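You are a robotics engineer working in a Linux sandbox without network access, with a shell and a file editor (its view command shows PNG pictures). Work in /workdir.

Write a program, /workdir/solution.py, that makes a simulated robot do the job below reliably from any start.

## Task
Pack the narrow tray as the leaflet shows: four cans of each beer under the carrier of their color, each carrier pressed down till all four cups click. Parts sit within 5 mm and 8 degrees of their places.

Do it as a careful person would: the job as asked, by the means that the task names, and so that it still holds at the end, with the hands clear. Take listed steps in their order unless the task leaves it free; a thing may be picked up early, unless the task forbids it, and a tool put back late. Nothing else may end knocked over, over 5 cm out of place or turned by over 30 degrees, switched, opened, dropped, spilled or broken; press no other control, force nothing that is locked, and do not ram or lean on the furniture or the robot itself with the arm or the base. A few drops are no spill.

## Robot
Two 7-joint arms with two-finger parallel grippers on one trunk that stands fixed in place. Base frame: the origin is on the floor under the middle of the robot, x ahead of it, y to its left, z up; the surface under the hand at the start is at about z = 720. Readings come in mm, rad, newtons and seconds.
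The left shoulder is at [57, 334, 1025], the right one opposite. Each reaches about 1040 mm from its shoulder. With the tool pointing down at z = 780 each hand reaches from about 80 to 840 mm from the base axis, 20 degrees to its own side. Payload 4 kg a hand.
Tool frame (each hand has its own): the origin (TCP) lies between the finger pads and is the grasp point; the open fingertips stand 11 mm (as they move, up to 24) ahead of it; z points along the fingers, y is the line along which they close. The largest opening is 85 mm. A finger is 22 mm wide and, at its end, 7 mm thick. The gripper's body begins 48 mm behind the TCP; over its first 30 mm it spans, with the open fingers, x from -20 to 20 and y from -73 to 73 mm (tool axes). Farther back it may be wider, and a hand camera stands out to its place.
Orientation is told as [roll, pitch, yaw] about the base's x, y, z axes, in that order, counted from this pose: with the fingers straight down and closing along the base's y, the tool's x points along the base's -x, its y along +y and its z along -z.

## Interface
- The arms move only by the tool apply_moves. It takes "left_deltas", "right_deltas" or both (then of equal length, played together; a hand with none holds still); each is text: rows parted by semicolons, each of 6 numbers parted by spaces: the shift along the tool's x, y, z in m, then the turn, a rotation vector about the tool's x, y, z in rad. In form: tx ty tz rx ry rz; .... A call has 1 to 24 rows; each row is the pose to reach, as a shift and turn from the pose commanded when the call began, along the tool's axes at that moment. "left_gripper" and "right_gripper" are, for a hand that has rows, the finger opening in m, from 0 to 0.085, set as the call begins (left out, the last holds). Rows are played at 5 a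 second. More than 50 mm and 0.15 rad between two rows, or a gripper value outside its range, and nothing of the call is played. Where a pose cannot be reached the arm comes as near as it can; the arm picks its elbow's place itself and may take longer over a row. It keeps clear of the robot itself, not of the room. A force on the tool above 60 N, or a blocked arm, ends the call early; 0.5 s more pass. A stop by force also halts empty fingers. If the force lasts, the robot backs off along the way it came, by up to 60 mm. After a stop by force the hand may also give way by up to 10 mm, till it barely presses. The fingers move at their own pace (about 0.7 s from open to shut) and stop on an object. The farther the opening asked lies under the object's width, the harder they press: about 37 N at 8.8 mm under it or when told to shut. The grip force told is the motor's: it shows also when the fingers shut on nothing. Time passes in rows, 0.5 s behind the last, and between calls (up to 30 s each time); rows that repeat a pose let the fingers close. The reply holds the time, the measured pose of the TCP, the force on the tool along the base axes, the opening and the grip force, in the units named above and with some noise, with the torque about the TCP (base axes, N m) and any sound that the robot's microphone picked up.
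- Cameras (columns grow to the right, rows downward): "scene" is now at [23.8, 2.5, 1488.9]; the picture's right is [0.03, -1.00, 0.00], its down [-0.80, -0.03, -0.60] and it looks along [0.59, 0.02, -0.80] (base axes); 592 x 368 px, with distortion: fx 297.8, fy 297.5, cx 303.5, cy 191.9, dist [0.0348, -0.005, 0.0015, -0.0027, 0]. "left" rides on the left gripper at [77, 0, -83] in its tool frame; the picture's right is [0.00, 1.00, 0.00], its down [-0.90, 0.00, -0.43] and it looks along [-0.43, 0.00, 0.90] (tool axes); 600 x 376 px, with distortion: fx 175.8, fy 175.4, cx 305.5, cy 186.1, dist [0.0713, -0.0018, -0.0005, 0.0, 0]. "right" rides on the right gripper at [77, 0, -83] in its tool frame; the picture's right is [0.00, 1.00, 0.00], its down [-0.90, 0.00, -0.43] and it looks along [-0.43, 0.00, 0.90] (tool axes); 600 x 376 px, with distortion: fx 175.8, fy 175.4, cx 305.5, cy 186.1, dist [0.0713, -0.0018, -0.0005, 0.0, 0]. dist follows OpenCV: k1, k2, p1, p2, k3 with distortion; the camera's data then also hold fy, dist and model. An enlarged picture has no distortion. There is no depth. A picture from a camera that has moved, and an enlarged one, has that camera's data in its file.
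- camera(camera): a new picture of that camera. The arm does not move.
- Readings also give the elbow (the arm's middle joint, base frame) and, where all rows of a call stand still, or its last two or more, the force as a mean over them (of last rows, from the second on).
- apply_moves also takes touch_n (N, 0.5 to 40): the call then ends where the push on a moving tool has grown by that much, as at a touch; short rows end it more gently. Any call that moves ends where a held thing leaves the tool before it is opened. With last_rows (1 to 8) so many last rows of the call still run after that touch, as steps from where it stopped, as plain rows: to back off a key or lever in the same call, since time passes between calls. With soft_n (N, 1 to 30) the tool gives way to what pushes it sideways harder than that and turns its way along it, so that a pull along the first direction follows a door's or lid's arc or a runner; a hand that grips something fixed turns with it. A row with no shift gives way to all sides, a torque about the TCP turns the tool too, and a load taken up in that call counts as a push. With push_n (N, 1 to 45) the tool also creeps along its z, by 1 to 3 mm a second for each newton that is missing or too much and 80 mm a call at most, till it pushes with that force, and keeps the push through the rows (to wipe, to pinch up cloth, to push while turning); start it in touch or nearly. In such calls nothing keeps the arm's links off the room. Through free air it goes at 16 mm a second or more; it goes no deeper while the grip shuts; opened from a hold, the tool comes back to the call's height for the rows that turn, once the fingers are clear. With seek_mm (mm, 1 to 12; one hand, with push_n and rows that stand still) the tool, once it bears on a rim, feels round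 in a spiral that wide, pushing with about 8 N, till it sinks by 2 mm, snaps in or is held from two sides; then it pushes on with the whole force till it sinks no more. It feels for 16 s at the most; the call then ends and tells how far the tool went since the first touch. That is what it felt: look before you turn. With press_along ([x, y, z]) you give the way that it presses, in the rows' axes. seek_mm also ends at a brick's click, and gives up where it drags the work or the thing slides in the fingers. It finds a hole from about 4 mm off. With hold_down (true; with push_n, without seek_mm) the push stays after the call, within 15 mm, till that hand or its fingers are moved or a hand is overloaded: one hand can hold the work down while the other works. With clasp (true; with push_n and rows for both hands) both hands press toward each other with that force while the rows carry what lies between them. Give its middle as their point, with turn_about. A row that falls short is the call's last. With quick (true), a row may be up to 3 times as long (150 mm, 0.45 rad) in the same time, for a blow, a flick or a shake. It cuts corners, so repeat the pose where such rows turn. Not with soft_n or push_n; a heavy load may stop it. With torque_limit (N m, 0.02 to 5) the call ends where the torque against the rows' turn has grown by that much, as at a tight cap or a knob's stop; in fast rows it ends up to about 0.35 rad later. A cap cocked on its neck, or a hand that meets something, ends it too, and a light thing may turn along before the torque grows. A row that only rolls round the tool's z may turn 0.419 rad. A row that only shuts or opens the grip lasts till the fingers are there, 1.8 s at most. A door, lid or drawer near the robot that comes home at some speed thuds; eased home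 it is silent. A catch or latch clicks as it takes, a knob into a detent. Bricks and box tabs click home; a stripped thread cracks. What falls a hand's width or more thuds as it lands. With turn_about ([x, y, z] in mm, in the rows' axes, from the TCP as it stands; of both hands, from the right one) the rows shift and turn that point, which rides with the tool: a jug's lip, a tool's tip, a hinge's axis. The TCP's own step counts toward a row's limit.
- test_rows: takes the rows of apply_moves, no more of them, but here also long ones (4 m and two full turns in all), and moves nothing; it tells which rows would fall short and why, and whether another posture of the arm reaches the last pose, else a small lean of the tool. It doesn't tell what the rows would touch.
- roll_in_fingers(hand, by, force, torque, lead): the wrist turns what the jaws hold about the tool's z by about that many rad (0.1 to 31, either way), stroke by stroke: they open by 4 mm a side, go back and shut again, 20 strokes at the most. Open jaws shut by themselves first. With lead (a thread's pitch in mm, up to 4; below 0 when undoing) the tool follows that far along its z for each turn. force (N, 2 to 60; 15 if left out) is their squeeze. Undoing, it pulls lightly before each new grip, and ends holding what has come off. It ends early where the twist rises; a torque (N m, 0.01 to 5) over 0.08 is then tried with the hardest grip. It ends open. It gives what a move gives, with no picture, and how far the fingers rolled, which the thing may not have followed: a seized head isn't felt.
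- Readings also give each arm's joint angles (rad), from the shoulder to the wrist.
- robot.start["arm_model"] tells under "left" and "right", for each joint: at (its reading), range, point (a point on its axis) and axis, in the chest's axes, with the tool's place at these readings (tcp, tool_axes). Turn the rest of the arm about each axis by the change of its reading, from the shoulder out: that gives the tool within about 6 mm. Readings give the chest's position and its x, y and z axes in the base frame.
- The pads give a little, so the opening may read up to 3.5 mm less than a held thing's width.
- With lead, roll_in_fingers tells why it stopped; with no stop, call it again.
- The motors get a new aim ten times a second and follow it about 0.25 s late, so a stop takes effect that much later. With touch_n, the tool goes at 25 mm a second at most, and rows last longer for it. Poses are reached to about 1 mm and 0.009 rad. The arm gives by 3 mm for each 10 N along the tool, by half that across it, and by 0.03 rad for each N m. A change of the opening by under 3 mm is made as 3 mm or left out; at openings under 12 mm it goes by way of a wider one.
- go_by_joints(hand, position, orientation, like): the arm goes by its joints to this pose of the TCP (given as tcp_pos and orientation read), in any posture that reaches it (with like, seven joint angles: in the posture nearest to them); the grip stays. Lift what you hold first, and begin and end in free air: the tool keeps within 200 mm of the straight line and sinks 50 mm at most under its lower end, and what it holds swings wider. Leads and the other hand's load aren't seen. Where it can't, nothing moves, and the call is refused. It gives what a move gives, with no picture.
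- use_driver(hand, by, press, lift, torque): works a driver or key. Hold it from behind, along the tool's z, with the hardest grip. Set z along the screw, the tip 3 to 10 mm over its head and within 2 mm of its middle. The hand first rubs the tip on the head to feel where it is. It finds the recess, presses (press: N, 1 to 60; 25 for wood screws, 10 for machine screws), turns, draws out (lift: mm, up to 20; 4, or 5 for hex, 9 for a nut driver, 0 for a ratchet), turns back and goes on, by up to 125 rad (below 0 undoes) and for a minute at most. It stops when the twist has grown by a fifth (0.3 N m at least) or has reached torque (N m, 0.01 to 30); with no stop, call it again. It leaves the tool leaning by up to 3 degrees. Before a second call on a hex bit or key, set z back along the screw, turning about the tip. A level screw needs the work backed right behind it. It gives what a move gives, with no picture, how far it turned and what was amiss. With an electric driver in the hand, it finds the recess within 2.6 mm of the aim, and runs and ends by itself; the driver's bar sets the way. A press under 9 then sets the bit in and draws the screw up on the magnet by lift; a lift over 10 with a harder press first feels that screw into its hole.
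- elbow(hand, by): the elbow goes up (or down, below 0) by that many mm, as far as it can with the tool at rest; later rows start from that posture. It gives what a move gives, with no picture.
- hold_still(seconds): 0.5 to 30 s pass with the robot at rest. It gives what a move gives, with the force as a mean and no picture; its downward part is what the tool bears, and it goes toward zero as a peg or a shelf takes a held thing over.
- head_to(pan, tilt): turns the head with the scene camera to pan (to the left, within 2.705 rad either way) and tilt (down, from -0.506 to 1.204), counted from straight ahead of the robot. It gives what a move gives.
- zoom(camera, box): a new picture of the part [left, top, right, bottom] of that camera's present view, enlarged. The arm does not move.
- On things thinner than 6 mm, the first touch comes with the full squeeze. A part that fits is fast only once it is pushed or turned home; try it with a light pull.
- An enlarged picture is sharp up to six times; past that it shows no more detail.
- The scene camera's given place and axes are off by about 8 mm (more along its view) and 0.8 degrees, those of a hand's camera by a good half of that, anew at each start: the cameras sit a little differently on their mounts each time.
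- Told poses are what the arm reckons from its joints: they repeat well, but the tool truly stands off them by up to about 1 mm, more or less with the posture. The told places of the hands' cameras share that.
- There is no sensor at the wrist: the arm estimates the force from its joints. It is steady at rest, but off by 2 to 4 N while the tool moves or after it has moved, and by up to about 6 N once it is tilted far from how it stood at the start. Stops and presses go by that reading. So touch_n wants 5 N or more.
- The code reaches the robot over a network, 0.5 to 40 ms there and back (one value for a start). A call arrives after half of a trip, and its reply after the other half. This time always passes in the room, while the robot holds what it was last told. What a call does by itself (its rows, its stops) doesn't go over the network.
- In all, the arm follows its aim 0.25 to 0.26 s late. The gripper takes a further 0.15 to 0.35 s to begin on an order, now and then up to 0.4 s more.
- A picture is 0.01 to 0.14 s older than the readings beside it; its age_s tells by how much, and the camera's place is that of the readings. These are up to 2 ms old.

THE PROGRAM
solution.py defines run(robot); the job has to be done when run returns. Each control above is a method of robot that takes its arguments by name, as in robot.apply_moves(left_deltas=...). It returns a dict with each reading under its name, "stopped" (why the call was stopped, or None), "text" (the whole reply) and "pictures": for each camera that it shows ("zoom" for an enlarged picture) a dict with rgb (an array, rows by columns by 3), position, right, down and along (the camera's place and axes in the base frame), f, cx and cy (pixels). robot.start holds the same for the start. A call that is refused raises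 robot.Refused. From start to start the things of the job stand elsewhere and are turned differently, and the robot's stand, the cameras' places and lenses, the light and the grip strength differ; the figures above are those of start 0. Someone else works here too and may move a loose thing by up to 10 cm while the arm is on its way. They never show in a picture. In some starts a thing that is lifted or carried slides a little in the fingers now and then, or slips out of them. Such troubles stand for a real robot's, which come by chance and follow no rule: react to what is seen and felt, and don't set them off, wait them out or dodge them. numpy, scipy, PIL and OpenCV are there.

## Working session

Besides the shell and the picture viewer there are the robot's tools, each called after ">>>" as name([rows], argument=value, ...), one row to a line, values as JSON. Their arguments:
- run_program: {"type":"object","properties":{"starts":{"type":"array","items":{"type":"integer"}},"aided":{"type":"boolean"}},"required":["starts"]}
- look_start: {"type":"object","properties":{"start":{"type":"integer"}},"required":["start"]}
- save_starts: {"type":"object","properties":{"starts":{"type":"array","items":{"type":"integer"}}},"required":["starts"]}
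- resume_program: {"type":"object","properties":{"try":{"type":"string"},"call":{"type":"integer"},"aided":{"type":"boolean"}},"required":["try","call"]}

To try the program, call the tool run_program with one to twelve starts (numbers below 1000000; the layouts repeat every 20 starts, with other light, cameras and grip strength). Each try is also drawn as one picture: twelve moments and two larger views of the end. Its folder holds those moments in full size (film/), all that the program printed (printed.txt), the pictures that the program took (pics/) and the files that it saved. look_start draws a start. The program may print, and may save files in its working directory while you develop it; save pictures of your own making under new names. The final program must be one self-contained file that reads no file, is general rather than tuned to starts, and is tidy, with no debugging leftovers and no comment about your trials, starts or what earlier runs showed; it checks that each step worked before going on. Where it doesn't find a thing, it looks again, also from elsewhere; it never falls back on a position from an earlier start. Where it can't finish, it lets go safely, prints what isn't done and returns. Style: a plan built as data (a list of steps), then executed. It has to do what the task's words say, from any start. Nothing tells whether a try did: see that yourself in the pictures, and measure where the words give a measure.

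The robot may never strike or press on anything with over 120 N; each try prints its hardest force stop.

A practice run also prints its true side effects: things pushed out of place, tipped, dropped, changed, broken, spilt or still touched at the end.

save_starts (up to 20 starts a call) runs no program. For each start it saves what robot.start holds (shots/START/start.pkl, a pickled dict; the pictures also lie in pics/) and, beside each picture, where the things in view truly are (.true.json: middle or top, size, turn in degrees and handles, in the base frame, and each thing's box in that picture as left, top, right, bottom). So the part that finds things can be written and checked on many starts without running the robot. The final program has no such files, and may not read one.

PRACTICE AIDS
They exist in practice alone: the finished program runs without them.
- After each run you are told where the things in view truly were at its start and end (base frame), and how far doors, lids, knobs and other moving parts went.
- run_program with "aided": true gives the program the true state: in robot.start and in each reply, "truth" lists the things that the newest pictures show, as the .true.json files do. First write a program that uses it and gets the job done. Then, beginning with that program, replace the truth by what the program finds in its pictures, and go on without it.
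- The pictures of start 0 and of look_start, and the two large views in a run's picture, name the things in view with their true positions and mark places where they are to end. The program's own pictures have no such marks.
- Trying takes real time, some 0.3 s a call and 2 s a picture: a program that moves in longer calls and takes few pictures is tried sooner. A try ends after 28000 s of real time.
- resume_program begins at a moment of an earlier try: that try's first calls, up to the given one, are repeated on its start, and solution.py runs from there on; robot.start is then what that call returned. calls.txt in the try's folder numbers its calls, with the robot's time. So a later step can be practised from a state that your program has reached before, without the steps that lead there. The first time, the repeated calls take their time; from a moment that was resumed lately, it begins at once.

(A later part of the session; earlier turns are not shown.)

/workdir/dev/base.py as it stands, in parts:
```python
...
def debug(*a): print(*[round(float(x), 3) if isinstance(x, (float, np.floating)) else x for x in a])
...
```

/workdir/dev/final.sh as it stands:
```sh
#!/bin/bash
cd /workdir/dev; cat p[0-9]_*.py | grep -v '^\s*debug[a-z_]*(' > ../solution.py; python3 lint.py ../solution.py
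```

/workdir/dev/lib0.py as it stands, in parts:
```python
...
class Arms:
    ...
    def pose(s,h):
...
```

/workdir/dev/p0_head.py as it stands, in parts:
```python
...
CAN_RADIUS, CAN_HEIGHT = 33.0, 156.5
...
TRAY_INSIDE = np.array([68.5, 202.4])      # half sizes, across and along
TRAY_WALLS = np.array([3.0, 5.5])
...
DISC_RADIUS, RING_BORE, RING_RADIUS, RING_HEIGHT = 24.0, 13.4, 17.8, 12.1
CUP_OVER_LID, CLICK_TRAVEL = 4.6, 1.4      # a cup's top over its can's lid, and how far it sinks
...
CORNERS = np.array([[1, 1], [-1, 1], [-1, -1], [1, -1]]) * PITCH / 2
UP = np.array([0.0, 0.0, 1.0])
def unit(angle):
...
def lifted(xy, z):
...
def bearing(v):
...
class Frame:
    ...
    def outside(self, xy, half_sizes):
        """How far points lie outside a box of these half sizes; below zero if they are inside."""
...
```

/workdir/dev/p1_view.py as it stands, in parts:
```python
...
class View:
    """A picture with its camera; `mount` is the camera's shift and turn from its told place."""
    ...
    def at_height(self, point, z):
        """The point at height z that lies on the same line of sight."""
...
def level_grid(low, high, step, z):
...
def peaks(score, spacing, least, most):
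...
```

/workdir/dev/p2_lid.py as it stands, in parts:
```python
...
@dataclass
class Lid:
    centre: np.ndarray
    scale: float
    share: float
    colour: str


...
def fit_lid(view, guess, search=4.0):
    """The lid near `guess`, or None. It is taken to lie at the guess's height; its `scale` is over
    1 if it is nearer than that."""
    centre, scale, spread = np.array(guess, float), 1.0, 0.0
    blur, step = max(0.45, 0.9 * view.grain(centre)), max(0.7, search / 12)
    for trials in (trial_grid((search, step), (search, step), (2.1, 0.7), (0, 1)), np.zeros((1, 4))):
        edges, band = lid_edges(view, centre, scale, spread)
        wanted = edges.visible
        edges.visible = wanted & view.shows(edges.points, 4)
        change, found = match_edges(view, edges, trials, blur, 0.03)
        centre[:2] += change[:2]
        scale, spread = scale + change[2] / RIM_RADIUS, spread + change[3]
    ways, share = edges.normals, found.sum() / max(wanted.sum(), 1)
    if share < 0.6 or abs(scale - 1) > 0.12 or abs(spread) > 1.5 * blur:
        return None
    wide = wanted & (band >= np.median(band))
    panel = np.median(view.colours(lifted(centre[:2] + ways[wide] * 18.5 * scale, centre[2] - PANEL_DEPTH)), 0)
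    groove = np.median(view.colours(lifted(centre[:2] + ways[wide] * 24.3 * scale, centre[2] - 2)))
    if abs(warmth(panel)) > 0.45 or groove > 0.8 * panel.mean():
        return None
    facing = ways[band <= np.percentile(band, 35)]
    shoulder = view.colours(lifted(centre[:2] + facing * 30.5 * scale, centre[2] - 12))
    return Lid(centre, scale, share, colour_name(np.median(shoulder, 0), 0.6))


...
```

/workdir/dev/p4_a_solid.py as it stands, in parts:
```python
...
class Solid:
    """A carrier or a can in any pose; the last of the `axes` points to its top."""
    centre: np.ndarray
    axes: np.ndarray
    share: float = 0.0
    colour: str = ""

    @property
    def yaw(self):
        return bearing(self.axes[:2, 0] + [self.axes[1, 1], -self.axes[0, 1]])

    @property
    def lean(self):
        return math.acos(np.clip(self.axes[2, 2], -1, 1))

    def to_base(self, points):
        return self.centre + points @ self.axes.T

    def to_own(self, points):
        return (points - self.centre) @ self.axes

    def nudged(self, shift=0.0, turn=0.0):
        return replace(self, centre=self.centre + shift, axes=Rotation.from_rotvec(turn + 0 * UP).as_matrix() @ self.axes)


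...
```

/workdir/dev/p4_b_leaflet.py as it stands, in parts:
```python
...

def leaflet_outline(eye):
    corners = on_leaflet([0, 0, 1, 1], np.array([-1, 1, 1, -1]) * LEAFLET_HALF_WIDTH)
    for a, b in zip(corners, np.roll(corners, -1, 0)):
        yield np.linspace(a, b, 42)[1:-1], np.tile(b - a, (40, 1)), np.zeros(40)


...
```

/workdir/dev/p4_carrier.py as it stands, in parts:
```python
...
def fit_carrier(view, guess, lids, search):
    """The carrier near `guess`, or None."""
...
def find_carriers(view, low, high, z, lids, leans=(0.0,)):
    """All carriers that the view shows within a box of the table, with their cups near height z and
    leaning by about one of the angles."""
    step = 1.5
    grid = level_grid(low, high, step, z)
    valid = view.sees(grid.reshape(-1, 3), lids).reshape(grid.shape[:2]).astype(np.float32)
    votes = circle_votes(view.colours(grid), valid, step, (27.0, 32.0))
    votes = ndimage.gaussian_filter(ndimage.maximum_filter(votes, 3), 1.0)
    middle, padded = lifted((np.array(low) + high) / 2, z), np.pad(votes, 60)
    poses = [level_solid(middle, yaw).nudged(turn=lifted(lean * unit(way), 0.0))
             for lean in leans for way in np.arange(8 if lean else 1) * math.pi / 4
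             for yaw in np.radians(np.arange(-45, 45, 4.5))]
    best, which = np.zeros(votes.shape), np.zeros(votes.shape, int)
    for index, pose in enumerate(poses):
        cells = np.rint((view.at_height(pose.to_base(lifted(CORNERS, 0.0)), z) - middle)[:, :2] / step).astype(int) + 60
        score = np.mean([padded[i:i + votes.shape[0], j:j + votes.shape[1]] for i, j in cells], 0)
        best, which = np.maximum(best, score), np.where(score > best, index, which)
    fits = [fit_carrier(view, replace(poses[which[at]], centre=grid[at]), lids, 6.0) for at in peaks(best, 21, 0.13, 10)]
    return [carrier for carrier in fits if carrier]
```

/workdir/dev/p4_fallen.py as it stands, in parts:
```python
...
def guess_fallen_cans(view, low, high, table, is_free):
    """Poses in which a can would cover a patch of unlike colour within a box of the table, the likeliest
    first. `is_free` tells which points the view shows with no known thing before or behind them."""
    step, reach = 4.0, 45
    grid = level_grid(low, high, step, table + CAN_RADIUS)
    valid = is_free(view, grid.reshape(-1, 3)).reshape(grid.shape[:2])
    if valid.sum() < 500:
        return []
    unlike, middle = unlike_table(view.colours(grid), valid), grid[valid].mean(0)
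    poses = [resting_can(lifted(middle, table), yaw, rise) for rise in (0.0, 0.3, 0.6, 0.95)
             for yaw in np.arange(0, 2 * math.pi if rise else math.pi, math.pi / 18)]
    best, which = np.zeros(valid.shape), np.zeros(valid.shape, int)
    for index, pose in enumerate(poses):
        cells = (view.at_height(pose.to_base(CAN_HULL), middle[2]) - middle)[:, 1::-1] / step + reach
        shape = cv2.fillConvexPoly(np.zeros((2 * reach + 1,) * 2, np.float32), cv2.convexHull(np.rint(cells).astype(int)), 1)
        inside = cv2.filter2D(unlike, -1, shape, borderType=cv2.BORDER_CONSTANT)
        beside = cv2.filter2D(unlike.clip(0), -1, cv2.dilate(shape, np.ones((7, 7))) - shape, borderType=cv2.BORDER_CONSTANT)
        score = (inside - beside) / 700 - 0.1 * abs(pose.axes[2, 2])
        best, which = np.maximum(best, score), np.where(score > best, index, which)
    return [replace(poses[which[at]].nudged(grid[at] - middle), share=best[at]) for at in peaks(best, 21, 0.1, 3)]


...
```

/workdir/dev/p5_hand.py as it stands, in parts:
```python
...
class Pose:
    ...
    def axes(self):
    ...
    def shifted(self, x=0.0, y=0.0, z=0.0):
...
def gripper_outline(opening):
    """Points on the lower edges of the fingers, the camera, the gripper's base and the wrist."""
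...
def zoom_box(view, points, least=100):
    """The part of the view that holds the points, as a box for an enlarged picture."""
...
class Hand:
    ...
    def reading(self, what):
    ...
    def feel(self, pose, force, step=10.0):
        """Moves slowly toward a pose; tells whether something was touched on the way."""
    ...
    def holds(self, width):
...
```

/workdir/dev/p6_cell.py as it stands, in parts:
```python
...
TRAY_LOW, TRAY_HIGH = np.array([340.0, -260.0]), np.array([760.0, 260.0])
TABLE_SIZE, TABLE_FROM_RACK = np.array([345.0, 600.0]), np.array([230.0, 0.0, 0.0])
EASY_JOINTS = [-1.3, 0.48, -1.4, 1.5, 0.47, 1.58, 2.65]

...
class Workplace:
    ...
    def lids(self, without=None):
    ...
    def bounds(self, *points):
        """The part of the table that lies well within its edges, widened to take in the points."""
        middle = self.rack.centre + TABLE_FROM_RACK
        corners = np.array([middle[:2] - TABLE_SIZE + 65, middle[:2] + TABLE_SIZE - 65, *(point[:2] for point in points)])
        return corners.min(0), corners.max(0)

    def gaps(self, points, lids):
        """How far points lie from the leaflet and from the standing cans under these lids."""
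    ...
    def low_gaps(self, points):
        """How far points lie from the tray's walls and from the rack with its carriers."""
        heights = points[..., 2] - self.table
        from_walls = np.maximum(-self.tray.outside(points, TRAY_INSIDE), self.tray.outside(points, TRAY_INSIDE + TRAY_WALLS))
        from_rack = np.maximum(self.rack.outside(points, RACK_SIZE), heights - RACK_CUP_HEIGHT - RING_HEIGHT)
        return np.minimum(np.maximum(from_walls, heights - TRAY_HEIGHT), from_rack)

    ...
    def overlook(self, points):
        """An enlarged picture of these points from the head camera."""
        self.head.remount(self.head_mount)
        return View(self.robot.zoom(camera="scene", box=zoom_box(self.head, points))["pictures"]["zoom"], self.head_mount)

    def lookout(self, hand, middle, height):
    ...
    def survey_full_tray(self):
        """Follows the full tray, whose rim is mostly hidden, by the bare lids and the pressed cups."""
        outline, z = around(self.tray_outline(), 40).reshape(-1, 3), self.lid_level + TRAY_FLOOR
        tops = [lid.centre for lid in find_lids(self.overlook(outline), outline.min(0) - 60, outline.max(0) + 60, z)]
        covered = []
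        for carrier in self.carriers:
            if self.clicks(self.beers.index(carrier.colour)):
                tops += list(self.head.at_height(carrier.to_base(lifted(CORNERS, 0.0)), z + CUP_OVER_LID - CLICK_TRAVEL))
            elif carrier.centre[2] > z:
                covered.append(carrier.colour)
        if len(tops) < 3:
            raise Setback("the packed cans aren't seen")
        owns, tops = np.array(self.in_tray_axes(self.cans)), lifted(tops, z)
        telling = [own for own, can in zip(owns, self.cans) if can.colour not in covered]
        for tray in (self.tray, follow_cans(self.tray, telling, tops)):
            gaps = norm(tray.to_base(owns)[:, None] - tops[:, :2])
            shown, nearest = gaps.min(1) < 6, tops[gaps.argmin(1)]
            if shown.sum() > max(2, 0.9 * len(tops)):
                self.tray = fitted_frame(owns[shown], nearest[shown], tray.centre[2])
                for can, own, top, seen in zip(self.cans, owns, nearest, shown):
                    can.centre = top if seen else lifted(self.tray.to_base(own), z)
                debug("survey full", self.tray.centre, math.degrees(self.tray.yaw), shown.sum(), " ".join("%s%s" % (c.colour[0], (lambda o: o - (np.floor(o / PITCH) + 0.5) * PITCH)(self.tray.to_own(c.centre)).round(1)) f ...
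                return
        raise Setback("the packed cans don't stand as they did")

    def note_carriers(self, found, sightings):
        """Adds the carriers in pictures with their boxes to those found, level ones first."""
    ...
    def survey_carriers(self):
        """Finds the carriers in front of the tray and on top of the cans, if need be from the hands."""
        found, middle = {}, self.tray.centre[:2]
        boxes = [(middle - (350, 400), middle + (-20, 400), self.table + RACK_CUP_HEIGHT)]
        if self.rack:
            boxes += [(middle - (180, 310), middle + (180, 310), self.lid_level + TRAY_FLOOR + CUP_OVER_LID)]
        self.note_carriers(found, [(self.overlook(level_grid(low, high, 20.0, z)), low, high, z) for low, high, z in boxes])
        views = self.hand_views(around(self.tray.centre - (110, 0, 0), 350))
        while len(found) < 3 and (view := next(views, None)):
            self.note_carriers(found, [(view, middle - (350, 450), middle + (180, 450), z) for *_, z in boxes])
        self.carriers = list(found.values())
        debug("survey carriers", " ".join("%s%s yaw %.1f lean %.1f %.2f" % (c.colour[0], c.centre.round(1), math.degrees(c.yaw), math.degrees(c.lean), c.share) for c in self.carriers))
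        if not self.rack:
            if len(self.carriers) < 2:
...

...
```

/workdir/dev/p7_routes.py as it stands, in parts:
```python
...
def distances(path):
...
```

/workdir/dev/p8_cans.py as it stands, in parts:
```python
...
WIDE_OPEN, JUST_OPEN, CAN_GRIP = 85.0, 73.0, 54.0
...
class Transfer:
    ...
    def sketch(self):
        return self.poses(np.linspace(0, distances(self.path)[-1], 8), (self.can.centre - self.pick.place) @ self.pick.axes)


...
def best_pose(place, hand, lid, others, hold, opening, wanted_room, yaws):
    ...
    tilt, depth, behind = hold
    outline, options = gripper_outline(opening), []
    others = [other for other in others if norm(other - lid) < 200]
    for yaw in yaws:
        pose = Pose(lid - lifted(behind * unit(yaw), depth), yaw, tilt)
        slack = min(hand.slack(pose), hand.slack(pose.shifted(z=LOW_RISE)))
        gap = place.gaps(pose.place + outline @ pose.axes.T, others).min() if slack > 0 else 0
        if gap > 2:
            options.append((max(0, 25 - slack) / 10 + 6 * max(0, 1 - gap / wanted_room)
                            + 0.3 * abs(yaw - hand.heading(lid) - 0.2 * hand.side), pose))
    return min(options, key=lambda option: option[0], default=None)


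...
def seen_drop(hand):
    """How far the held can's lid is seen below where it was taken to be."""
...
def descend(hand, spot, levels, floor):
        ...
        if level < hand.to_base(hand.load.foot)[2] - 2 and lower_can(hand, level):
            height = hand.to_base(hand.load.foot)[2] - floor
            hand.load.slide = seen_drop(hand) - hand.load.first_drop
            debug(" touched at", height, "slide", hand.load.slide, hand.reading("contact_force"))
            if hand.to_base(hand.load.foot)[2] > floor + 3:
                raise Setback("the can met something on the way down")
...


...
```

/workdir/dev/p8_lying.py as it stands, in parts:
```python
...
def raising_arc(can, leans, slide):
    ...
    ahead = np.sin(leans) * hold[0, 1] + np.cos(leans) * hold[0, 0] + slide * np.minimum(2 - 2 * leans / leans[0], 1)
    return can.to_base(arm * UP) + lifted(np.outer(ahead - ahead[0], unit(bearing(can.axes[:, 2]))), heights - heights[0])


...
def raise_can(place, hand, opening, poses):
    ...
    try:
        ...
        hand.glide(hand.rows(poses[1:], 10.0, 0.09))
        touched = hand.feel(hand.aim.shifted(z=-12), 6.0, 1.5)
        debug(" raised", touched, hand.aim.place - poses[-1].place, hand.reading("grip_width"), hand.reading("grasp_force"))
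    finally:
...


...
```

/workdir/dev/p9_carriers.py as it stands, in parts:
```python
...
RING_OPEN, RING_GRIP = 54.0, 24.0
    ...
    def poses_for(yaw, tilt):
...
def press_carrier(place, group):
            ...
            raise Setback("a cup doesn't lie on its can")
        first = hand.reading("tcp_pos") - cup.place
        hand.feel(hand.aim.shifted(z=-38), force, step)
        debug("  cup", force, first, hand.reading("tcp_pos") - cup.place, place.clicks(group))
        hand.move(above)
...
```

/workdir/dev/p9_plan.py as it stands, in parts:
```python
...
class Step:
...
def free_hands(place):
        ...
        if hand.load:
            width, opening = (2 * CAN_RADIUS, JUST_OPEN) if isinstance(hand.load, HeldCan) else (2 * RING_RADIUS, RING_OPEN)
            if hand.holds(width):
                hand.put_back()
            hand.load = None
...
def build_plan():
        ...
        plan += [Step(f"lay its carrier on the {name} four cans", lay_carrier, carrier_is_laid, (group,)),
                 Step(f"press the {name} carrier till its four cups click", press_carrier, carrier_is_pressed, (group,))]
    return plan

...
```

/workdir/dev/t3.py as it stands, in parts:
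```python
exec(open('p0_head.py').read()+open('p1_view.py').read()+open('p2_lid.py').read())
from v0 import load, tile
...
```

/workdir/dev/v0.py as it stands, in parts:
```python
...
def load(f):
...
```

```bash
cd /workdir/dev && mkdir -p old/v49 && cp p[0-9]_*.py old/v49/ && cat > /tmp/tidy.py <<'EOF'
def sub(name, *pairs):
    s = open(name).read()
    for a, b in pairs:
        assert s.count(a) == 1, (name, a, s.count(a))
        s = s.replace(a, b)
    open(name, "w").write(s)

sub("p2_lid.py",
    ("    centre: np.ndarray\n    scale: float\n", "    centre: np.ndarray\n"),
    ('''    """The lid near `guess`, or None. It is taken to lie at the guess's height; its `scale` is over
    1 if it is nearer than that."""\n''', '''    """The lid near `guess`, taken to lie at the guess's height, or None."""\n'''),
    ("Lid(centre, scale, share,", "Lid(centre, share,"),
    ('''class Lid:\n''', '''class Lid:\n    """The top of a standing can; `share` tells how much of its rim the picture showed."""\n'''))
sub("p4_a_solid.py",
    ("        return replace(self, centre=self.centre + shift, axes=Rotation.from_rotvec(turn + 0 * UP).as_matrix() @ self.axes)\n",
     "        return replace(self, centre=self.centre + shift, axes=Rotation.from_rotvec(turn).as_matrix() @ self.axes)\n"),
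    ("def nudged(self, shift=0.0, turn=0.0):", "def nudged(self, shift=0.0, turn=(0.0, 0.0, 0.0)):"))
sub("p4_b_leaflet.py",
    ("def leaflet_outline(eye):\n", 'def leaflet_outline(_):\n    """The four edges of the leaflet\'s face, which are the same from wherever it is seen."""\n'))
sub("p4_carrier.py",
    ("    fits = [fit_carrier(view, replace(poses[which[at]], centre=grid[at]), lids, 6.0) for at in peaks(best, 21, 0.13, 10)]\n    return [carrier for carrier in fits if carrier]\n",
     "    guesses = [replace(poses[which[at]], centre=grid[at]) for at in peaks(best, 21, 0.13, 10)]\n    return [carrier for guess in guesses if (carrier := fit_carrier(view, guess, lids, 6.0))]\n"))
sub("p4_fallen.py",
    ("        shape = cv2.fillConvexPoly(np.zeros((2 * reach + 1,) * 2, np.float32), cv2.convexHull(np.rint(cells).astype(int)), 1)\n",
     "        shape = np.zeros((2 * reach + 1, 2 * reach + 1), np.float32)\n        cv2.fillConvexPoly(shape, cv2.convexHull(np.rint(cells).astype(int)), 1)\n        fringe = cv2.dilate(shape, np.ones((7, 7))) - shape\n"),
    ("-1, cv2.dilate(shape, np.ones((7, 7))) - shape, borderType", "-1, fringe, borderType"))
sub("p6_cell.py",
    ("TABLE_SIZE, TABLE_FROM_RACK = np.array([345.0, 600.0]), np.array([230.0, 0.0, 0.0])\n",
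     "TABLE_SIZE, TABLE_MARGIN = np.array([345.0, 600.0]), 65.0\nTABLE_FROM_RACK = np.array([230.0, 0.0, 0.0])\n"),
    ("""        middle = self.rack.centre + TABLE_FROM_RACK
        corners = np.array([middle[:2] - TABLE_SIZE + 65, middle[:2] + TABLE_SIZE - 65, *(point[:2] for point in points)])
""", """        middle, reach = (self.rack.centre + TABLE_FROM_RACK)[:2], TABLE_SIZE - TABLE_MARGIN
        corners = np.array([middle - reach, middle + reach, *(point[:2] for point in points)])
"""),
    ("""        heights = points[..., 2] - self.table
        from_walls = np.maximum(-self.tray.outside(points, TRAY_INSIDE), self.tray.outside(points, TRAY_INSIDE + TRAY_WALLS))
""", """        heights, inside = points[..., 2] - self.table, -self.tray.outside(points, TRAY_INSIDE)
        from_walls = np.maximum(inside, self.tray.outside(points, TRAY_INSIDE + TRAY_WALLS))
"""),
    ("""        return View(self.robot.zoom(camera="scene", box=zoom_box(self.head, points))["pictures"]["zoom"], self.head_mount)
""", """        reply = self.robot.zoom(camera="scene", box=zoom_box(self.head, points))
        return View(reply["pictures"]["zoom"], self.head_mount)
"""),
    ("""                tops += list(self.head.at_height(carrier.to_base(lifted(CORNERS, 0.0)), z + CUP_OVER_LID - CLICK_TRAVEL))
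""", """                cups = carrier.to_base(lifted(CORNERS, 0.0))
                tops += list(self.head.at_height(cups, z + CUP_OVER_LID - CLICK_TRAVEL))
"""),
    ("""        self.note_carriers(found, [(self.overlook(level_grid(low, high, 20.0, z)), low, high, z) for low, high, z in boxes])
""", """        self.note_carriers(found, [(self.overlook(level_grid(low, high, 20.0, z)), low, high, z)
                                   for low, high, z in boxes])
"""))
sub("p8_cans.py",
    ("""        return self.poses(np.linspace(0, distances(self.path)[-1], 8), (self.can.centre - self.pick.place) @ self.pick.axes)
""", """        lid_on_tool = (self.can.centre - self.pick.place) @ self.pick.axes
        return self.poses(np.linspace(0, distances(self.path)[-1], 8), lid_on_tool)
"""),
    ("""            height = hand.to_base(hand.load.foot)[2] - floor
            hand.load.slide = seen_drop(hand) - hand.load.first_drop
            debug(" touched at", height, "slide", hand.load.slide, hand.reading("contact_force"))
""", """            debug(" touched at", hand.to_base(hand.load.foot)[2] - floor, hand.reading("contact_force"))
            hand.load.slide = seen_drop(hand) - hand.load.first_drop
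"""))
sub("p8_lying.py",
    ("""    return can.to_base(arm * UP) + lifted(np.outer(ahead - ahead[0], unit(bearing(can.axes[:, 2]))), heights - heights[0])
""", """    way = unit(bearing(can.axes[:, 2]))
    return can.to_base(arm * UP) + lifted(np.outer(ahead - ahead[0], way), heights - heights[0])
"""),
    ("        touched = hand.feel(hand.aim.shifted(z=-12), 6.0, 1.5)\n", "        hand.feel(hand.aim.shifted(z=-12), 6.0, 1.5)\n"),
    ('debug(" raised", touched, ', 'debug(" raised", '))
sub("p9_carriers.py",
    ("""    outline, options = gripper_outline(opening), []
    for hand, yaw, tilt in itertools.product(place.hands, np.radians(np.arange(-150, 151, 7.5)), np.radians([0, 8, 15, 22])):
        poses = poses_for(yaw, tilt)
        slack = min(map(hand.slack, poses))
        gap = min(place.gaps(pose.place + outline @ pose.axes.T, place.lids()).min() for pose in poses[:2]) if slack > 0 else 0
        if gap > 2:
            askew = max(0, abs(ground @ poses[0].axes[:, 1]) - 0.03)
            options.append((max(0, 50 - slack) / 10 + 10 * tilt + 0.5 * abs(yaw) + max(0, 20 - gap) / 5 + 60 * askew, hand, poses))
""", """    outline, lids, options = gripper_outline(opening), place.lids(), []
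    yaws, tilts = np.radians(np.arange(-150, 151, 7.5)), np.radians([0, 8, 15, 22])
    for hand, yaw, tilt in itertools.product(place.hands, yaws, tilts):
        poses = poses_for(yaw, tilt)
        slack = min(map(hand.slack, poses))
        gap = min(place.gaps(pose.place + outline @ pose.axes.T, lids).min() for pose in poses[:2]) if slack > 0 else 0
        if gap > 2:
            askew = max(0, abs(ground @ poses[0].axes[:, 1]) - 0.03)
            cost = max(0, 50 - slack) / 10 + 10 * tilt + 0.5 * abs(yaw) + max(0, 20 - gap) / 5 + 60 * askew
            options.append((cost, hand, poses))
"""),
    ('        first = hand.reading("tcp_pos") - cup.place\n', '        debug("  cup at", hand.reading("tcp_pos") - cup.place)\n'),
    ('debug("  cup", force, first, ', 'debug("  cup", force, '))
sub("p9_plan.py",
    ("""            width, opening = (2 * CAN_RADIUS, JUST_OPEN) if isinstance(hand.load, HeldCan) else (2 * RING_RADIUS, RING_OPEN)
            if hand.holds(width):
""", """            radius, opening = (CAN_RADIUS, JUST_OPEN) if isinstance(hand.load, HeldCan) else (RING_RADIUS, RING_OPEN)
            if hand.holds(2 * radius):
"""),
    ("""                 Step(f"press the {name} carrier till its four cups click", press_carrier, carrier_is_pressed, (group,))]
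""", """                 Step(f"press the {name} carrier till four cups click", press_carrier, carrier_is_pressed, (group,))]
"""))
EOF
python3 /tmp/tidy.py && grep -n "nudged(" p[0-9]_*.py | cut -c1-170; grep -n "Lid(" t4[78].py lay.py base.py res.py; ./final.sh
```

```text
p4_a_solid.py:26:    def nudged(self, shift=0.0, turn=(0.0, 0.0, 0.0)):
p4_a_solid.py:31:    return Solid(np.array(centre, float), np.eye(3)).nudged(turn=yaw * UP)
p4_a_solid.py:59:        solid = solid.nudged([*change[:2], 0] + (view.place - solid.centre) * change[2] / 70, change[3:] / 50)
p4_b_leaflet.py:39:            leaflet = leaflet.nudged(lifted(change, 0.0), change[2] / 200 * UP)
p4_carrier.py:40:    poses = [level_solid(middle, yaw).nudged(turn=lifted(lean * unit(way), 0.0))
p4_fallen.py:33:    return can.nudged((point[2] - underside(can)) * UP)
p4_fallen.py:63:    return [replace(poses[which[at]].nudged(grid[at] - middle), share=best[at]) for at in peaks(best, 21, 0.1, 3)]
p8_lying.py:116:            if plan_raisings(place, can.nudged(strokes * ROLL_STROKE * way)):
p9_carriers.py:68:    guesses = [known.nudged(shift * (view.place - known.centre)) for shift in (0, 0.06, -0.06)]
p9_carriers.py:85:    guesses = [known.nudged(slide * axes[:, 2], turn * UP + pitch * axes[:, 1]) for turn, pitch, slide in changes]
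t47.py:6:    p.cans=[Lid(np.array([*c[1:],p.lid_level]),1.0,1.0,c[0]) for c in cans]
t48.py:19:        p.cans+=[Lid(lifted(q,p.lid_level),1,1,col) for q,col in zip(pts,r.permutation(BEERS*2))]
2051 lines; debug mentions 0
```

>>> run_program(starts=[8,9,10,11,12,13])

```text
start 8: the program ran to its end; ended at 780 s after 592 calls; force stops 0; side effects: none; picture: runs/049_start8/film.png
truly, at the start (base frame, mm): 
truly, at the end (base frame, mm): narrow can tray middle [513.0, 29.0, 750.0], turned -90.0 degrees; orange can carrier middle [512.0, 162.0, 883.0], turned -89.0 degrees; blue can carrier middle [514.0, 28.0, 883.0], turned -89.0 degrees; white can carrier middle [514.0, -106.0, 883.0], turned -89.0 degrees; amber ale can middle [478.0, 195.0, 802.0], turned -14.0 degrees; amber ale can middle [545.0, 196.0, 802.0], turned -150.0 degrees; amber ale can middle [546.0, 130.0, 802.0], turned 31.0 degrees; amber ale can middle [480.0, 128.0, 802.0], turned 37.0 degrees; pale ale can middle [546.0, 61.0, 802.0], turned 85.0 degrees; pale ale can middle [480.0, 60.0, 802.0], turned -105.0 degrees; pale ale can middle [481.0, -6.0, 802.0], turned -154.0 degrees; pale ale can middle [547.0, -5.0, 802.0], turned 13.0 degrees; wheat beer can middle [547.0, -72.0, 802.0], turned 173.0 degrees; wheat beer can middle [480.0, -73.0, 802.0], turned -114.0 degrees; wheat beer can middle [481.0, -139.0, 802.0], turned -136.0 degrees; wheat beer can middle [548.0, -138.0, 802.0], turned 102.0 degrees
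Setback while trying to stand two cans of their beer in column 2 of the tray: the right hand was stopped: stopped in row 5 (right hand): the held thing left the tool; the commanded pose is now the measured one
Setback while trying to stand two cans of their beer in column 6 of the tray: the right hand was stopped: stopped in row 8 (right hand): the held thing left the tool; the commanded pose is now the measured one
The tray is packed and all twelve cups have clicked.

start 9: the program ran to its end; ended at 777 s after 574 calls; force stops 0; side effects: none; picture: runs/049_start9/film.png
truly, at the start (base frame, mm): 
truly, at the end (base frame, mm): narrow can tray middle [463.0, 54.0, 750.0], turned -91.0 degrees; orange can carrier middle [468.0, 187.0, 883.0], turned -91.0 degrees; blue can carrier middle [464.0, 52.0, 883.0], turned -92.0 degrees; white can carrier middle [461.0, -82.0, 883.0], turned -91.0 degrees; amber ale can middle [502.0, 220.0, 802.0], turned -14.0 degrees; amber ale can middle [435.0, 221.0, 802.0], turned -118.0 degrees; amber ale can middle [434.0, 155.0, 802.0], turned 20.0 degrees; amber ale can middle [500.0, 153.0, 802.0], turned -63.0 degrees; pale ale can middle [432.0, 86.0, 802.0], turned -24.0 degrees; pale ale can middle [499.0, 84.0, 802.0], turned 11.0 degrees; pale ale can middle [430.0, 20.0, 802.0], turned -152.0 degrees; pale ale can middle [497.0, 18.0, 802.0], turned 46.0 degrees; wheat beer can middle [428.0, -48.0, 802.0], turned 168.0 degrees; wheat beer can middle [495.0, -49.0, 802.0], turned 139.0 degrees; wheat beer can middle [494.0, -116.0, 802.0], turned -154.0 degrees; wheat beer can middle [427.0, -114.0, 802.0], turned 136.0 degrees
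The tray is packed and all twelve cups have clicked.

start 10: the program ran to its end; ended at 870 s after 654 calls; force stops 0; side effects: none; picture: runs/049_start10/film.png
truly, at the start (base frame, mm): 
truly, at the end (base frame, mm): narrow can tray middle [552.0, -34.0, 750.0], turned -100.0 degrees; orange can carrier middle [576.0, 98.0, 883.0], turned -99.0 degrees; blue can carrier middle [553.0, -33.0, 883.0], turned -99.0 degrees; white can carrier middle [529.0, -166.0, 883.0], turned -100.0 degrees; amber ale can middle [548.0, 136.0, 802.0], turned -4.0 degrees; amber ale can middle [614.0, 125.0, 802.0], turned -127.0 degrees; amber ale can middle [603.0, 59.0, 802.0], turned 31.0 degrees; amber ale can middle [537.0, 70.0, 802.0], turned 45.0 degrees; pale ale can middle [591.0, -5.0, 802.0], turned 81.0 degrees; pale ale can middle [525.0, 5.0, 802.0], turned 14.0 degrees; pale ale can middle [514.0, -61.0, 802.0], turned -166.0 degrees; pale ale can middle [580.0, -71.0, 802.0], turned 39.0 degrees; wheat beer can middle [502.0, -127.0, 802.0], turned -97.0 degrees; wheat beer can middle [568.0, -139.0, 802.0], turned 108.0 degrees; wheat beer can middle [490.0, -193.0, 802.0], turned -47.0 degrees; wheat beer can middle [556.0, -205.0, 802.0], turned 18.0 degrees
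Setback while trying to stand two cans of their beer in column 2 of the tray: the right hand was stopped: stopped in row 6 (right hand): the held thing left the tool; the commanded pose is now the measured one
Setback while trying to stand two cans of their beer in column 2 of the tray: the right hand fell short of its aim
Setback while trying to stand two cans of their beer in column 5 of the tray: the left hand was stopped: stopped in row 6 (left hand): the held thing left the tool; the commanded pose is now the measured one
The tray is packed and all twelve cups have clicked.

start 11: the program ran to its end; ended at 725 s after 542 calls; force stops 0; side effects: none; picture: runs/049_start11/film.png
truly, at the start (base frame, mm): 
truly, at the end (base frame, mm): narrow can tray middle [551.0, 63.0, 750.0], turned -90.0 degrees; orange can carrier middle [552.0, 196.0, 883.0], turned -90.0 degrees; blue can carrier middle [552.0, 63.0, 883.0], turned -89.0 degrees; white can carrier middle [552.0, -70.0, 883.0], turned -89.0 degrees; amber ale can middle [585.0, 230.0, 802.0], turned -15.0 degrees; amber ale can middle [518.0, 230.0, 802.0], turned -161.0 degrees; amber ale can middle [585.0, 163.0, 802.0], turned 85.0 degrees; amber ale can middle [519.0, 163.0, 802.0], turned 42.0 degrees; pale ale can middle [585.0, 96.0, 802.0], turned 73.0 degrees; pale ale can middle [518.0, 95.0, 802.0], turned 13.0 degrees; pale ale can middle [585.0, 30.0, 802.0], turned 174.0 degrees; pale ale can middle [519.0, 29.0, 802.0], turned 8.0 degrees; wheat beer can middle [585.0, -36.0, 802.0], turned -77.0 degrees; wheat beer can middle [518.0, -38.0, 802.0], turned 157.0 degrees; wheat beer can middle [520.0, -104.0, 802.0], turned -142.0 degrees; wheat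 beer can middle [586.0, -103.0, 802.0], turned 41.0 degrees
The tray is packed and all twelve cups have clicked.

start 12: the program ran to its end; ended at 741 s after 553 calls; force stops 0; side effects: none; picture: runs/049_start12/film.png
truly, at the start (base frame, mm): 
truly, at the end (base frame, mm): narrow can tray middle [477.0, -46.0, 750.0], turned -92.0 degrees; orange can carrier middle [483.0, 88.0, 883.0], turned -91.0 degrees; blue can carrier middle [478.0, -47.0, 883.0], turned -92.0 degrees; white can carrier middle [474.0, -180.0, 883.0], turned -91.0 degrees; amber ale can middle [450.0, 121.0, 802.0], turned -14.0 degrees; amber ale can middle [517.0, 120.0, 802.0], turned -171.0 degrees; amber ale can middle [449.0, 55.0, 802.0], turned 38.0 degrees; amber ale can middle [515.0, 54.0, 802.0], turned -37.0 degrees; pale ale can middle [446.0, -12.0, 802.0], turned 28.0 degrees; pale ale can middle [512.0, -15.0, 802.0], turned -106.0 degrees; pale ale can middle [510.0, -81.0, 802.0], turned 137.0 degrees; pale ale can middle [444.0, -79.0, 802.0], turned 64.0 degrees; wheat beer can middle [508.0, -147.0, 802.0], turned -167.0 degrees; wheat beer can middle [441.0, -146.0, 802.0], turned -147.0 degrees; wheat beer can middle [440.0, -213.0, 802.0], turned -126.0 degrees; wheat beer can middle [506.0, -214.0, 802.0], turned 62.0 degrees
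The tray is packed and all twelve cups have clicked.

start 13: the program ran to its end; ended at 734 s after 567 calls; force stops 0; side effects: none; picture: runs/049_start13/film.png
truly, at the start (base frame, mm): 
truly, at the end (base frame, mm): narrow can tray middle [468.0, 28.0, 750.0], turned -91.0 degrees; orange can carrier middle [470.0, 160.0, 883.0], turned -90.0 degrees; blue can carrier middle [468.0, 27.0, 883.0], turned -91.0 degrees; white can carrier middle [467.0, -105.0, 883.0], turned -90.0 degrees; amber ale can middle [437.0, 194.0, 802.0], turned -18.0 degrees; amber ale can middle [504.0, 193.0, 802.0], turned -148.0 degrees; amber ale can middle [437.0, 127.0, 802.0], turned 44.0 degrees; amber ale can middle [503.0, 127.0, 802.0], turned -56.0 degrees; pale ale can middle [502.0, 60.0, 802.0], turned 81.0 degrees; pale ale can middle [436.0, 61.0, 802.0], turned -109.0 degrees; pale ale can middle [435.0, -6.0, 802.0], turned 178.0 degrees; pale ale can middle [501.0, -7.0, 802.0], turned 7.0 degrees; wheat beer can middle [434.0, -72.0, 802.0], turned 164.0 degrees; wheat beer can middle [500.0, -72.0, 802.0], turned 155.0 degrees; wheat beer can middle [433.0, -138.0, 802.0], turned -45.0 degrees; wheat beer can middle [500.0, -139.0, 802.0], turned 90.0 degrees
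The tray is packed and all twelve cups have clicked.
```

View /workdir/runs/049_start10/film.png

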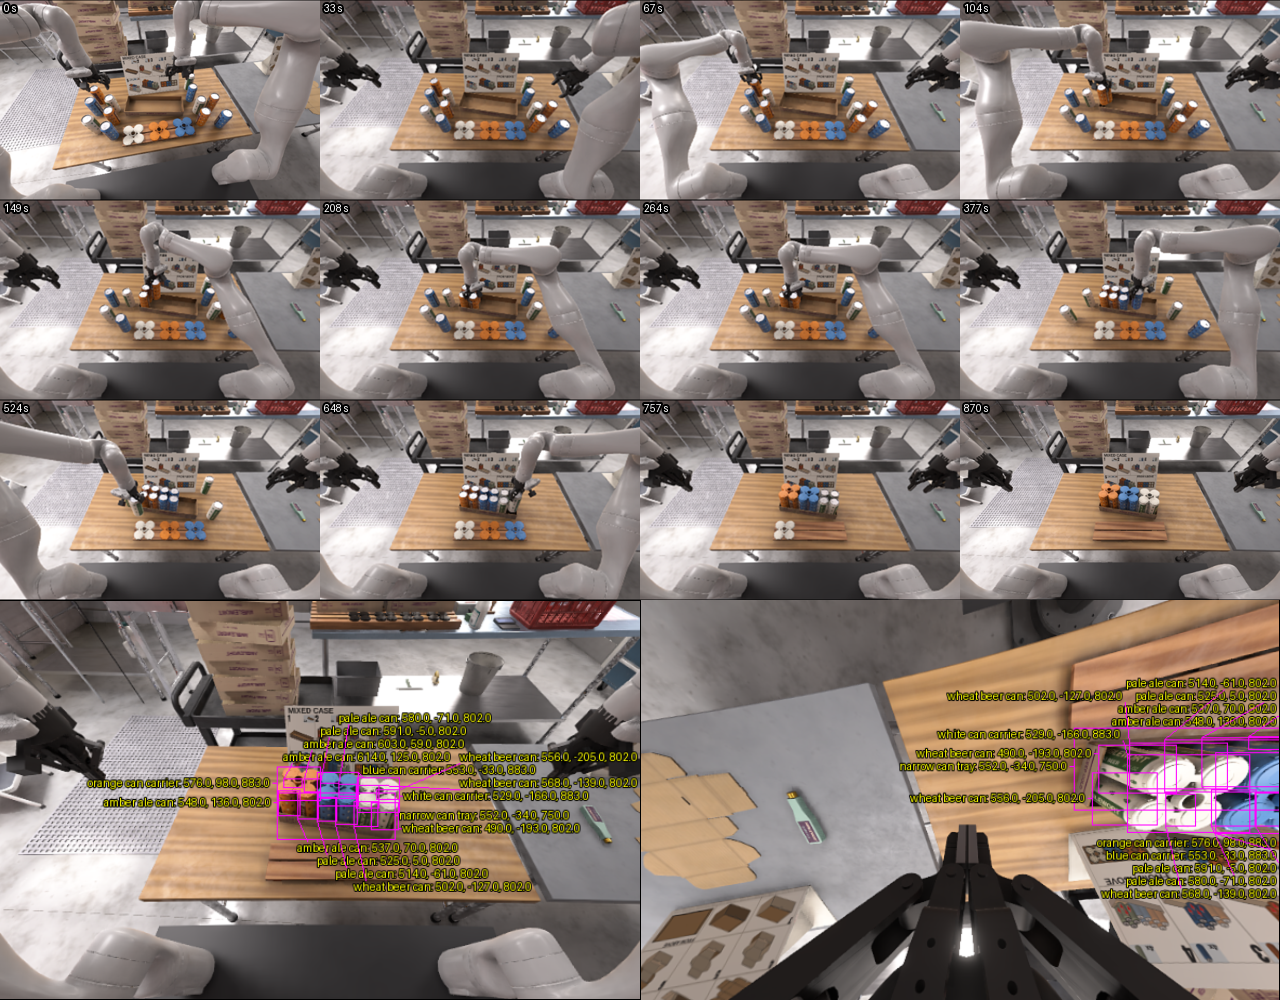

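```bash
cd /workdir/runs/049_start10; ls; ls pics | wc -l; cat printed.txt; grep -n -i "left the tool\|short\|thud\|stopp" calls.txt | cut -c1-220 | head -30; head -5 calls.txt | cut -c1-300
```

```text
calls.txt
film
film.png
pics
printed.txt
solution.py
368
Setback while trying to stand two cans of their beer in column 2 of the tray: the right hand was stopped: stopped in row 6 (right hand): the held thing left the tool; the commanded pose is now the measured one
Setback while trying to stand two cans of their beer in column 2 of the tray: the right hand fell short of its aim
Setback while trying to stand two cans of their beer in column 5 of the tray: the left hand was stopped: stopped in row 6 (left hand): the held thing left the tool; the commanded pose is now the measured one
The tray is packed and all twelve cups have clicked.
1 1.4 s apply_moves
2 1.4 s test_rows
3 3.4 s apply_moves
4 4.5 s apply_moves
5 4.5 s test_rows
```

>>> run_program(starts=[14,15,16,17,18,19])

```text
start 14: the program ran to its end; ended at 788 s after 587 calls; force stops 0; side effects: none; picture: runs/050_start14/film.png
truly, at the start (base frame, mm): 
truly, at the end (base frame, mm): narrow can tray middle [481.0, -89.0, 750.0], turned -90.0 degrees; orange can carrier middle [483.0, 44.0, 883.0], turned -90.0 degrees; blue can carrier middle [481.0, -89.0, 883.0], turned -90.0 degrees; white can carrier middle [483.0, -223.0, 883.0], turned -91.0 degrees; amber ale can middle [449.0, 77.0, 802.0], turned -18.0 degrees; amber ale can middle [516.0, 78.0, 802.0], turned -150.0 degrees; amber ale can middle [450.0, 11.0, 802.0], turned 55.0 degrees; amber ale can middle [516.0, 11.0, 802.0], turned -40.0 degrees; pale ale can middle [514.0, -55.0, 802.0], turned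 5.0 degrees; pale ale can middle [448.0, -55.0, 802.0], turned -73.0 degrees; pale ale can middle [514.0, -122.0, 802.0], turned 128.0 degrees; pale ale can middle [448.0, -122.0, 802.0], turned 66.0 degrees; wheat beer can middle [450.0, -189.0, 802.0], turned 129.0 degrees; wheat beer can middle [516.0, -190.0, 802.0], turned 82.0 degrees; wheat beer can middle [449.0, -256.0, 802.0], turned 150.0 degrees; wheat beer can middle [516.0, -257.0, 802.0], turned 71.0 degrees
The tray is packed and all twelve cups have clicked.

start 15: the program ran to its end; ended at 803 s after 593 calls; force stops 0; side effects: none; picture: runs/050_start15/film.png
truly, at the start (base frame, mm): 
truly, at the end (base frame, mm): narrow can tray middle [495.0, 86.0, 750.0], turned 94.0 degrees; orange can carrier middle [488.0, 219.0, 883.0], turned -86.0 degrees; blue can carrier middle [497.0, 84.0, 883.0], turned -86.0 degrees; white can carrier middle [505.0, -50.0, 883.0], turned -86.0 degrees; amber ale can middle [518.0, 254.0, 802.0], turned -15.0 degrees; amber ale can middle [452.0, 249.0, 802.0], turned -126.0 degrees; amber ale can middle [523.0, 188.0, 802.0], turned -8.0 degrees; amber ale can middle [457.0, 183.0, 802.0], turned 34.0 degrees; pale ale can middle [462.0, 115.0, 802.0], turned -18.0 degrees; pale ale can middle [528.0, 119.0, 802.0], turned 3.0 degrees; pale ale can middle [533.0, 53.0, 802.0], turned -152.0 degrees; pale ale can middle [466.0, 49.0, 802.0], turned 8.0 degrees; wheat beer can middle [470.0, -19.0, 802.0], turned 165.0 degrees; wheat beer can middle [536.0, -14.0, 802.0], turned 123.0 degrees; wheat beer can middle [541.0, -80.0, 802.0], turned 178.0 degrees; wheat beer can middle [474.0, -85.0, 802.0], turned 65.0 degrees
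Setback while trying to stand two cans of their beer in column 1 of the tray: the left hand was stopped: stopped in row 4 (left hand): the held thing left the tool; the commanded pose is now the measured one
Setback while trying to stand two cans of their beer in column 3 of the tray: the left hand was stopped: stopped in row 8 (left hand): the held thing left the tool; the commanded pose is now the measured one
The tray is packed and all twelve cups have clicked.

start 16: the program ran to its end; ended at 776 s after 573 calls; force stops 0; side effects: none; picture: runs/050_start16/film.png
truly, at the start (base frame, mm): 
truly, at the end (base frame, mm): narrow can tray middle [569.0, -41.0, 750.0], turned -95.0 degrees; orange can carrier middle [582.0, 93.0, 883.0], turned -94.0 degrees; blue can carrier middle [570.0, -40.0, 883.0], turned -96.0 degrees; white can carrier middle [559.0, -174.0, 883.0], turned -95.0 degrees; amber ale can middle [551.0, 128.0, 802.0], turned -18.0 degrees; amber ale can middle [618.0, 124.0, 802.0], turned -147.0 degrees; amber ale can middle [547.0, 62.0, 802.0], turned -49.0 degrees; amber ale can middle [613.0, 57.0, 802.0], turned 57.0 degrees; pale ale can middle [540.0, -4.0, 802.0], turned 28.0 degrees; pale ale can middle [606.0, -10.0, 802.0], turned 33.0 degrees; pale ale can middle [600.0, -76.0, 802.0], turned 101.0 degrees; pale ale can middle [534.0, -70.0, 802.0], turned 42.0 degrees; wheat beer can middle [528.0, -138.0, 802.0], turned 180.0 degrees; wheat beer can middle [595.0, -144.0, 802.0], turned 115.0 degrees; wheat beer can middle [589.0, -211.0, 802.0], turned -142.0 degrees; wheat beer can middle [522.0, -204.0, 802.0], turned 66.0 degrees
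The tray is packed and all twelve cups have clicked.

start 17: the program ran to its end; ended at 761 s after 555 calls; force stops 0; side effects: none; picture: runs/050_start17/film.png
truly, at the start (base frame, mm): 
truly, at the end (base frame, mm): narrow can tray middle [642.0, -47.0, 750.0], turned -89.0 degrees; orange can carrier middle [640.0, 87.0, 883.0], turned -88.0 degrees; blue can carrier middle [642.0, -46.0, 883.0], turned -88.0 degrees; white can carrier middle [646.0, -181.0, 883.0], turned -89.0 degrees; amber ale can middle [672.0, 121.0, 802.0], turned -6.0 degrees; amber ale can middle [606.0, 119.0, 802.0], turned -134.0 degrees; amber ale can middle [608.0, 52.0, 802.0], turned 39.0 degrees; amber ale can middle [675.0, 55.0, 802.0], turned 57.0 degrees; pale ale can middle [674.0, -12.0, 802.0], turned 38.0 degrees; pale ale can middle [608.0, -14.0, 802.0], turned -64.0 degrees; pale ale can middle [677.0, -78.0, 802.0], turned 108.0 degrees; pale ale can middle [610.0, -81.0, 802.0], turned -78.0 degrees; wheat beer can middle [612.0, -148.0, 802.0], turned -173.0 degrees; wheat beer can middle [679.0, -147.0, 802.0], turned 59.0 degrees; wheat beer can middle [614.0, -215.0, 802.0], turned -122.0 degrees; wheat beer can middle [680.0, -213.0, 802.0], turned 48.0 degrees
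The tray is packed and all twelve cups have clicked.

start 18: the program ran to its end; ended at 758 s after 557 calls; force stops 0; side effects: none; picture: runs/050_start18/film.png
truly, at the start (base frame, mm): 
truly, at the end (base frame, mm): narrow can tray middle [479.0, -11.0, 750.0], turned -86.0 degrees; orange can carrier middle [471.0, 122.0, 883.0], turned -86.0 degrees; blue can carrier middle [481.0, -12.0, 883.0], turned -86.0 degrees; white can carrier middle [489.0, -145.0, 883.0], turned -85.0 degrees; amber ale can middle [435.0, 153.0, 802.0], turned -14.0 degrees; amber ale can middle [502.0, 158.0, 802.0], turned -177.0 degrees; amber ale can middle [440.0, 86.0, 802.0], turned -9.0 degrees; amber ale can middle [506.0, 91.0, 802.0], turned -40.0 degrees; pale ale can middle [511.0, 23.0, 802.0], turned -17.0 degrees; pale ale can middle [445.0, 19.0, 802.0], turned -62.0 degrees; pale ale can middle [450.0, -48.0, 802.0], turned 127.0 degrees; pale ale can middle [516.0, -43.0, 802.0], turned -39.0 degrees; wheat beer can middle [453.0, -115.0, 802.0], turned -171.0 degrees; wheat beer can middle [519.0, -109.0, 802.0], turned 133.0 degrees; wheat beer can middle [458.0, -181.0, 802.0], turned -136.0 degrees; wheat beer can middle [525.0, -176.0, 802.0], turned 112.0 degrees
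The tray is packed and all twelve cups have clicked.

start 19: the program ran to its end; ended at 333 s after 290 calls; force stops 0; side effects: none; picture: runs/050_start19/film.png
truly, at the start (base frame, mm): 
truly, at the end (base frame, mm): 
Setback while trying to stand two cans of their beer in column 1 of the tray: the left hand was stopped: stopped in row 5 (left hand): the held thing left the tool; the commanded pose is now the measured one
Setback while trying to stand two cans of their beer in column 1 of the tray: the left hand was stopped: stopped in row 5 (left hand): the held thing left the tool; the commanded pose is now the measured one
Setback while trying to stand two cans of their beer in column 2 of the tray: no orange can is seen standing
Setback while trying to stand two cans of their beer in column 2 of the tray: no orange can is seen standing
Setback while trying to stand two cans of their beer in column 2 of the tray: no orange can is seen standing
Setback while trying to stand two cans of their beer in column 2 of the tray: no orange can is seen standing
Setback while trying to stand two cans of their beer in column 2 of the tray: no orange can is seen standing
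Setback while trying to stand two cans of their beer in column 2 of the tray: no orange can is seen standing
Not done: stand two cans of their beer in column 2 of the tray
Not done: stand two cans of their beer in column 3 of the tray
Not done: stand two cans of their beer in column 4 of the tray
Not done: stand two cans of their beer in column 5 of the tray
Not done: stand two cans of their beer in column 6 of the tray
Not done: lay its carrier on the left four cans
Not done: press the left carrier till four cups click
Not done: lay its carrier on the middle four cans
Not done: press the middle carrier till four cups click
Not done: lay its carrier on the right four cans
Not done: press the right carrier till four cups click
```

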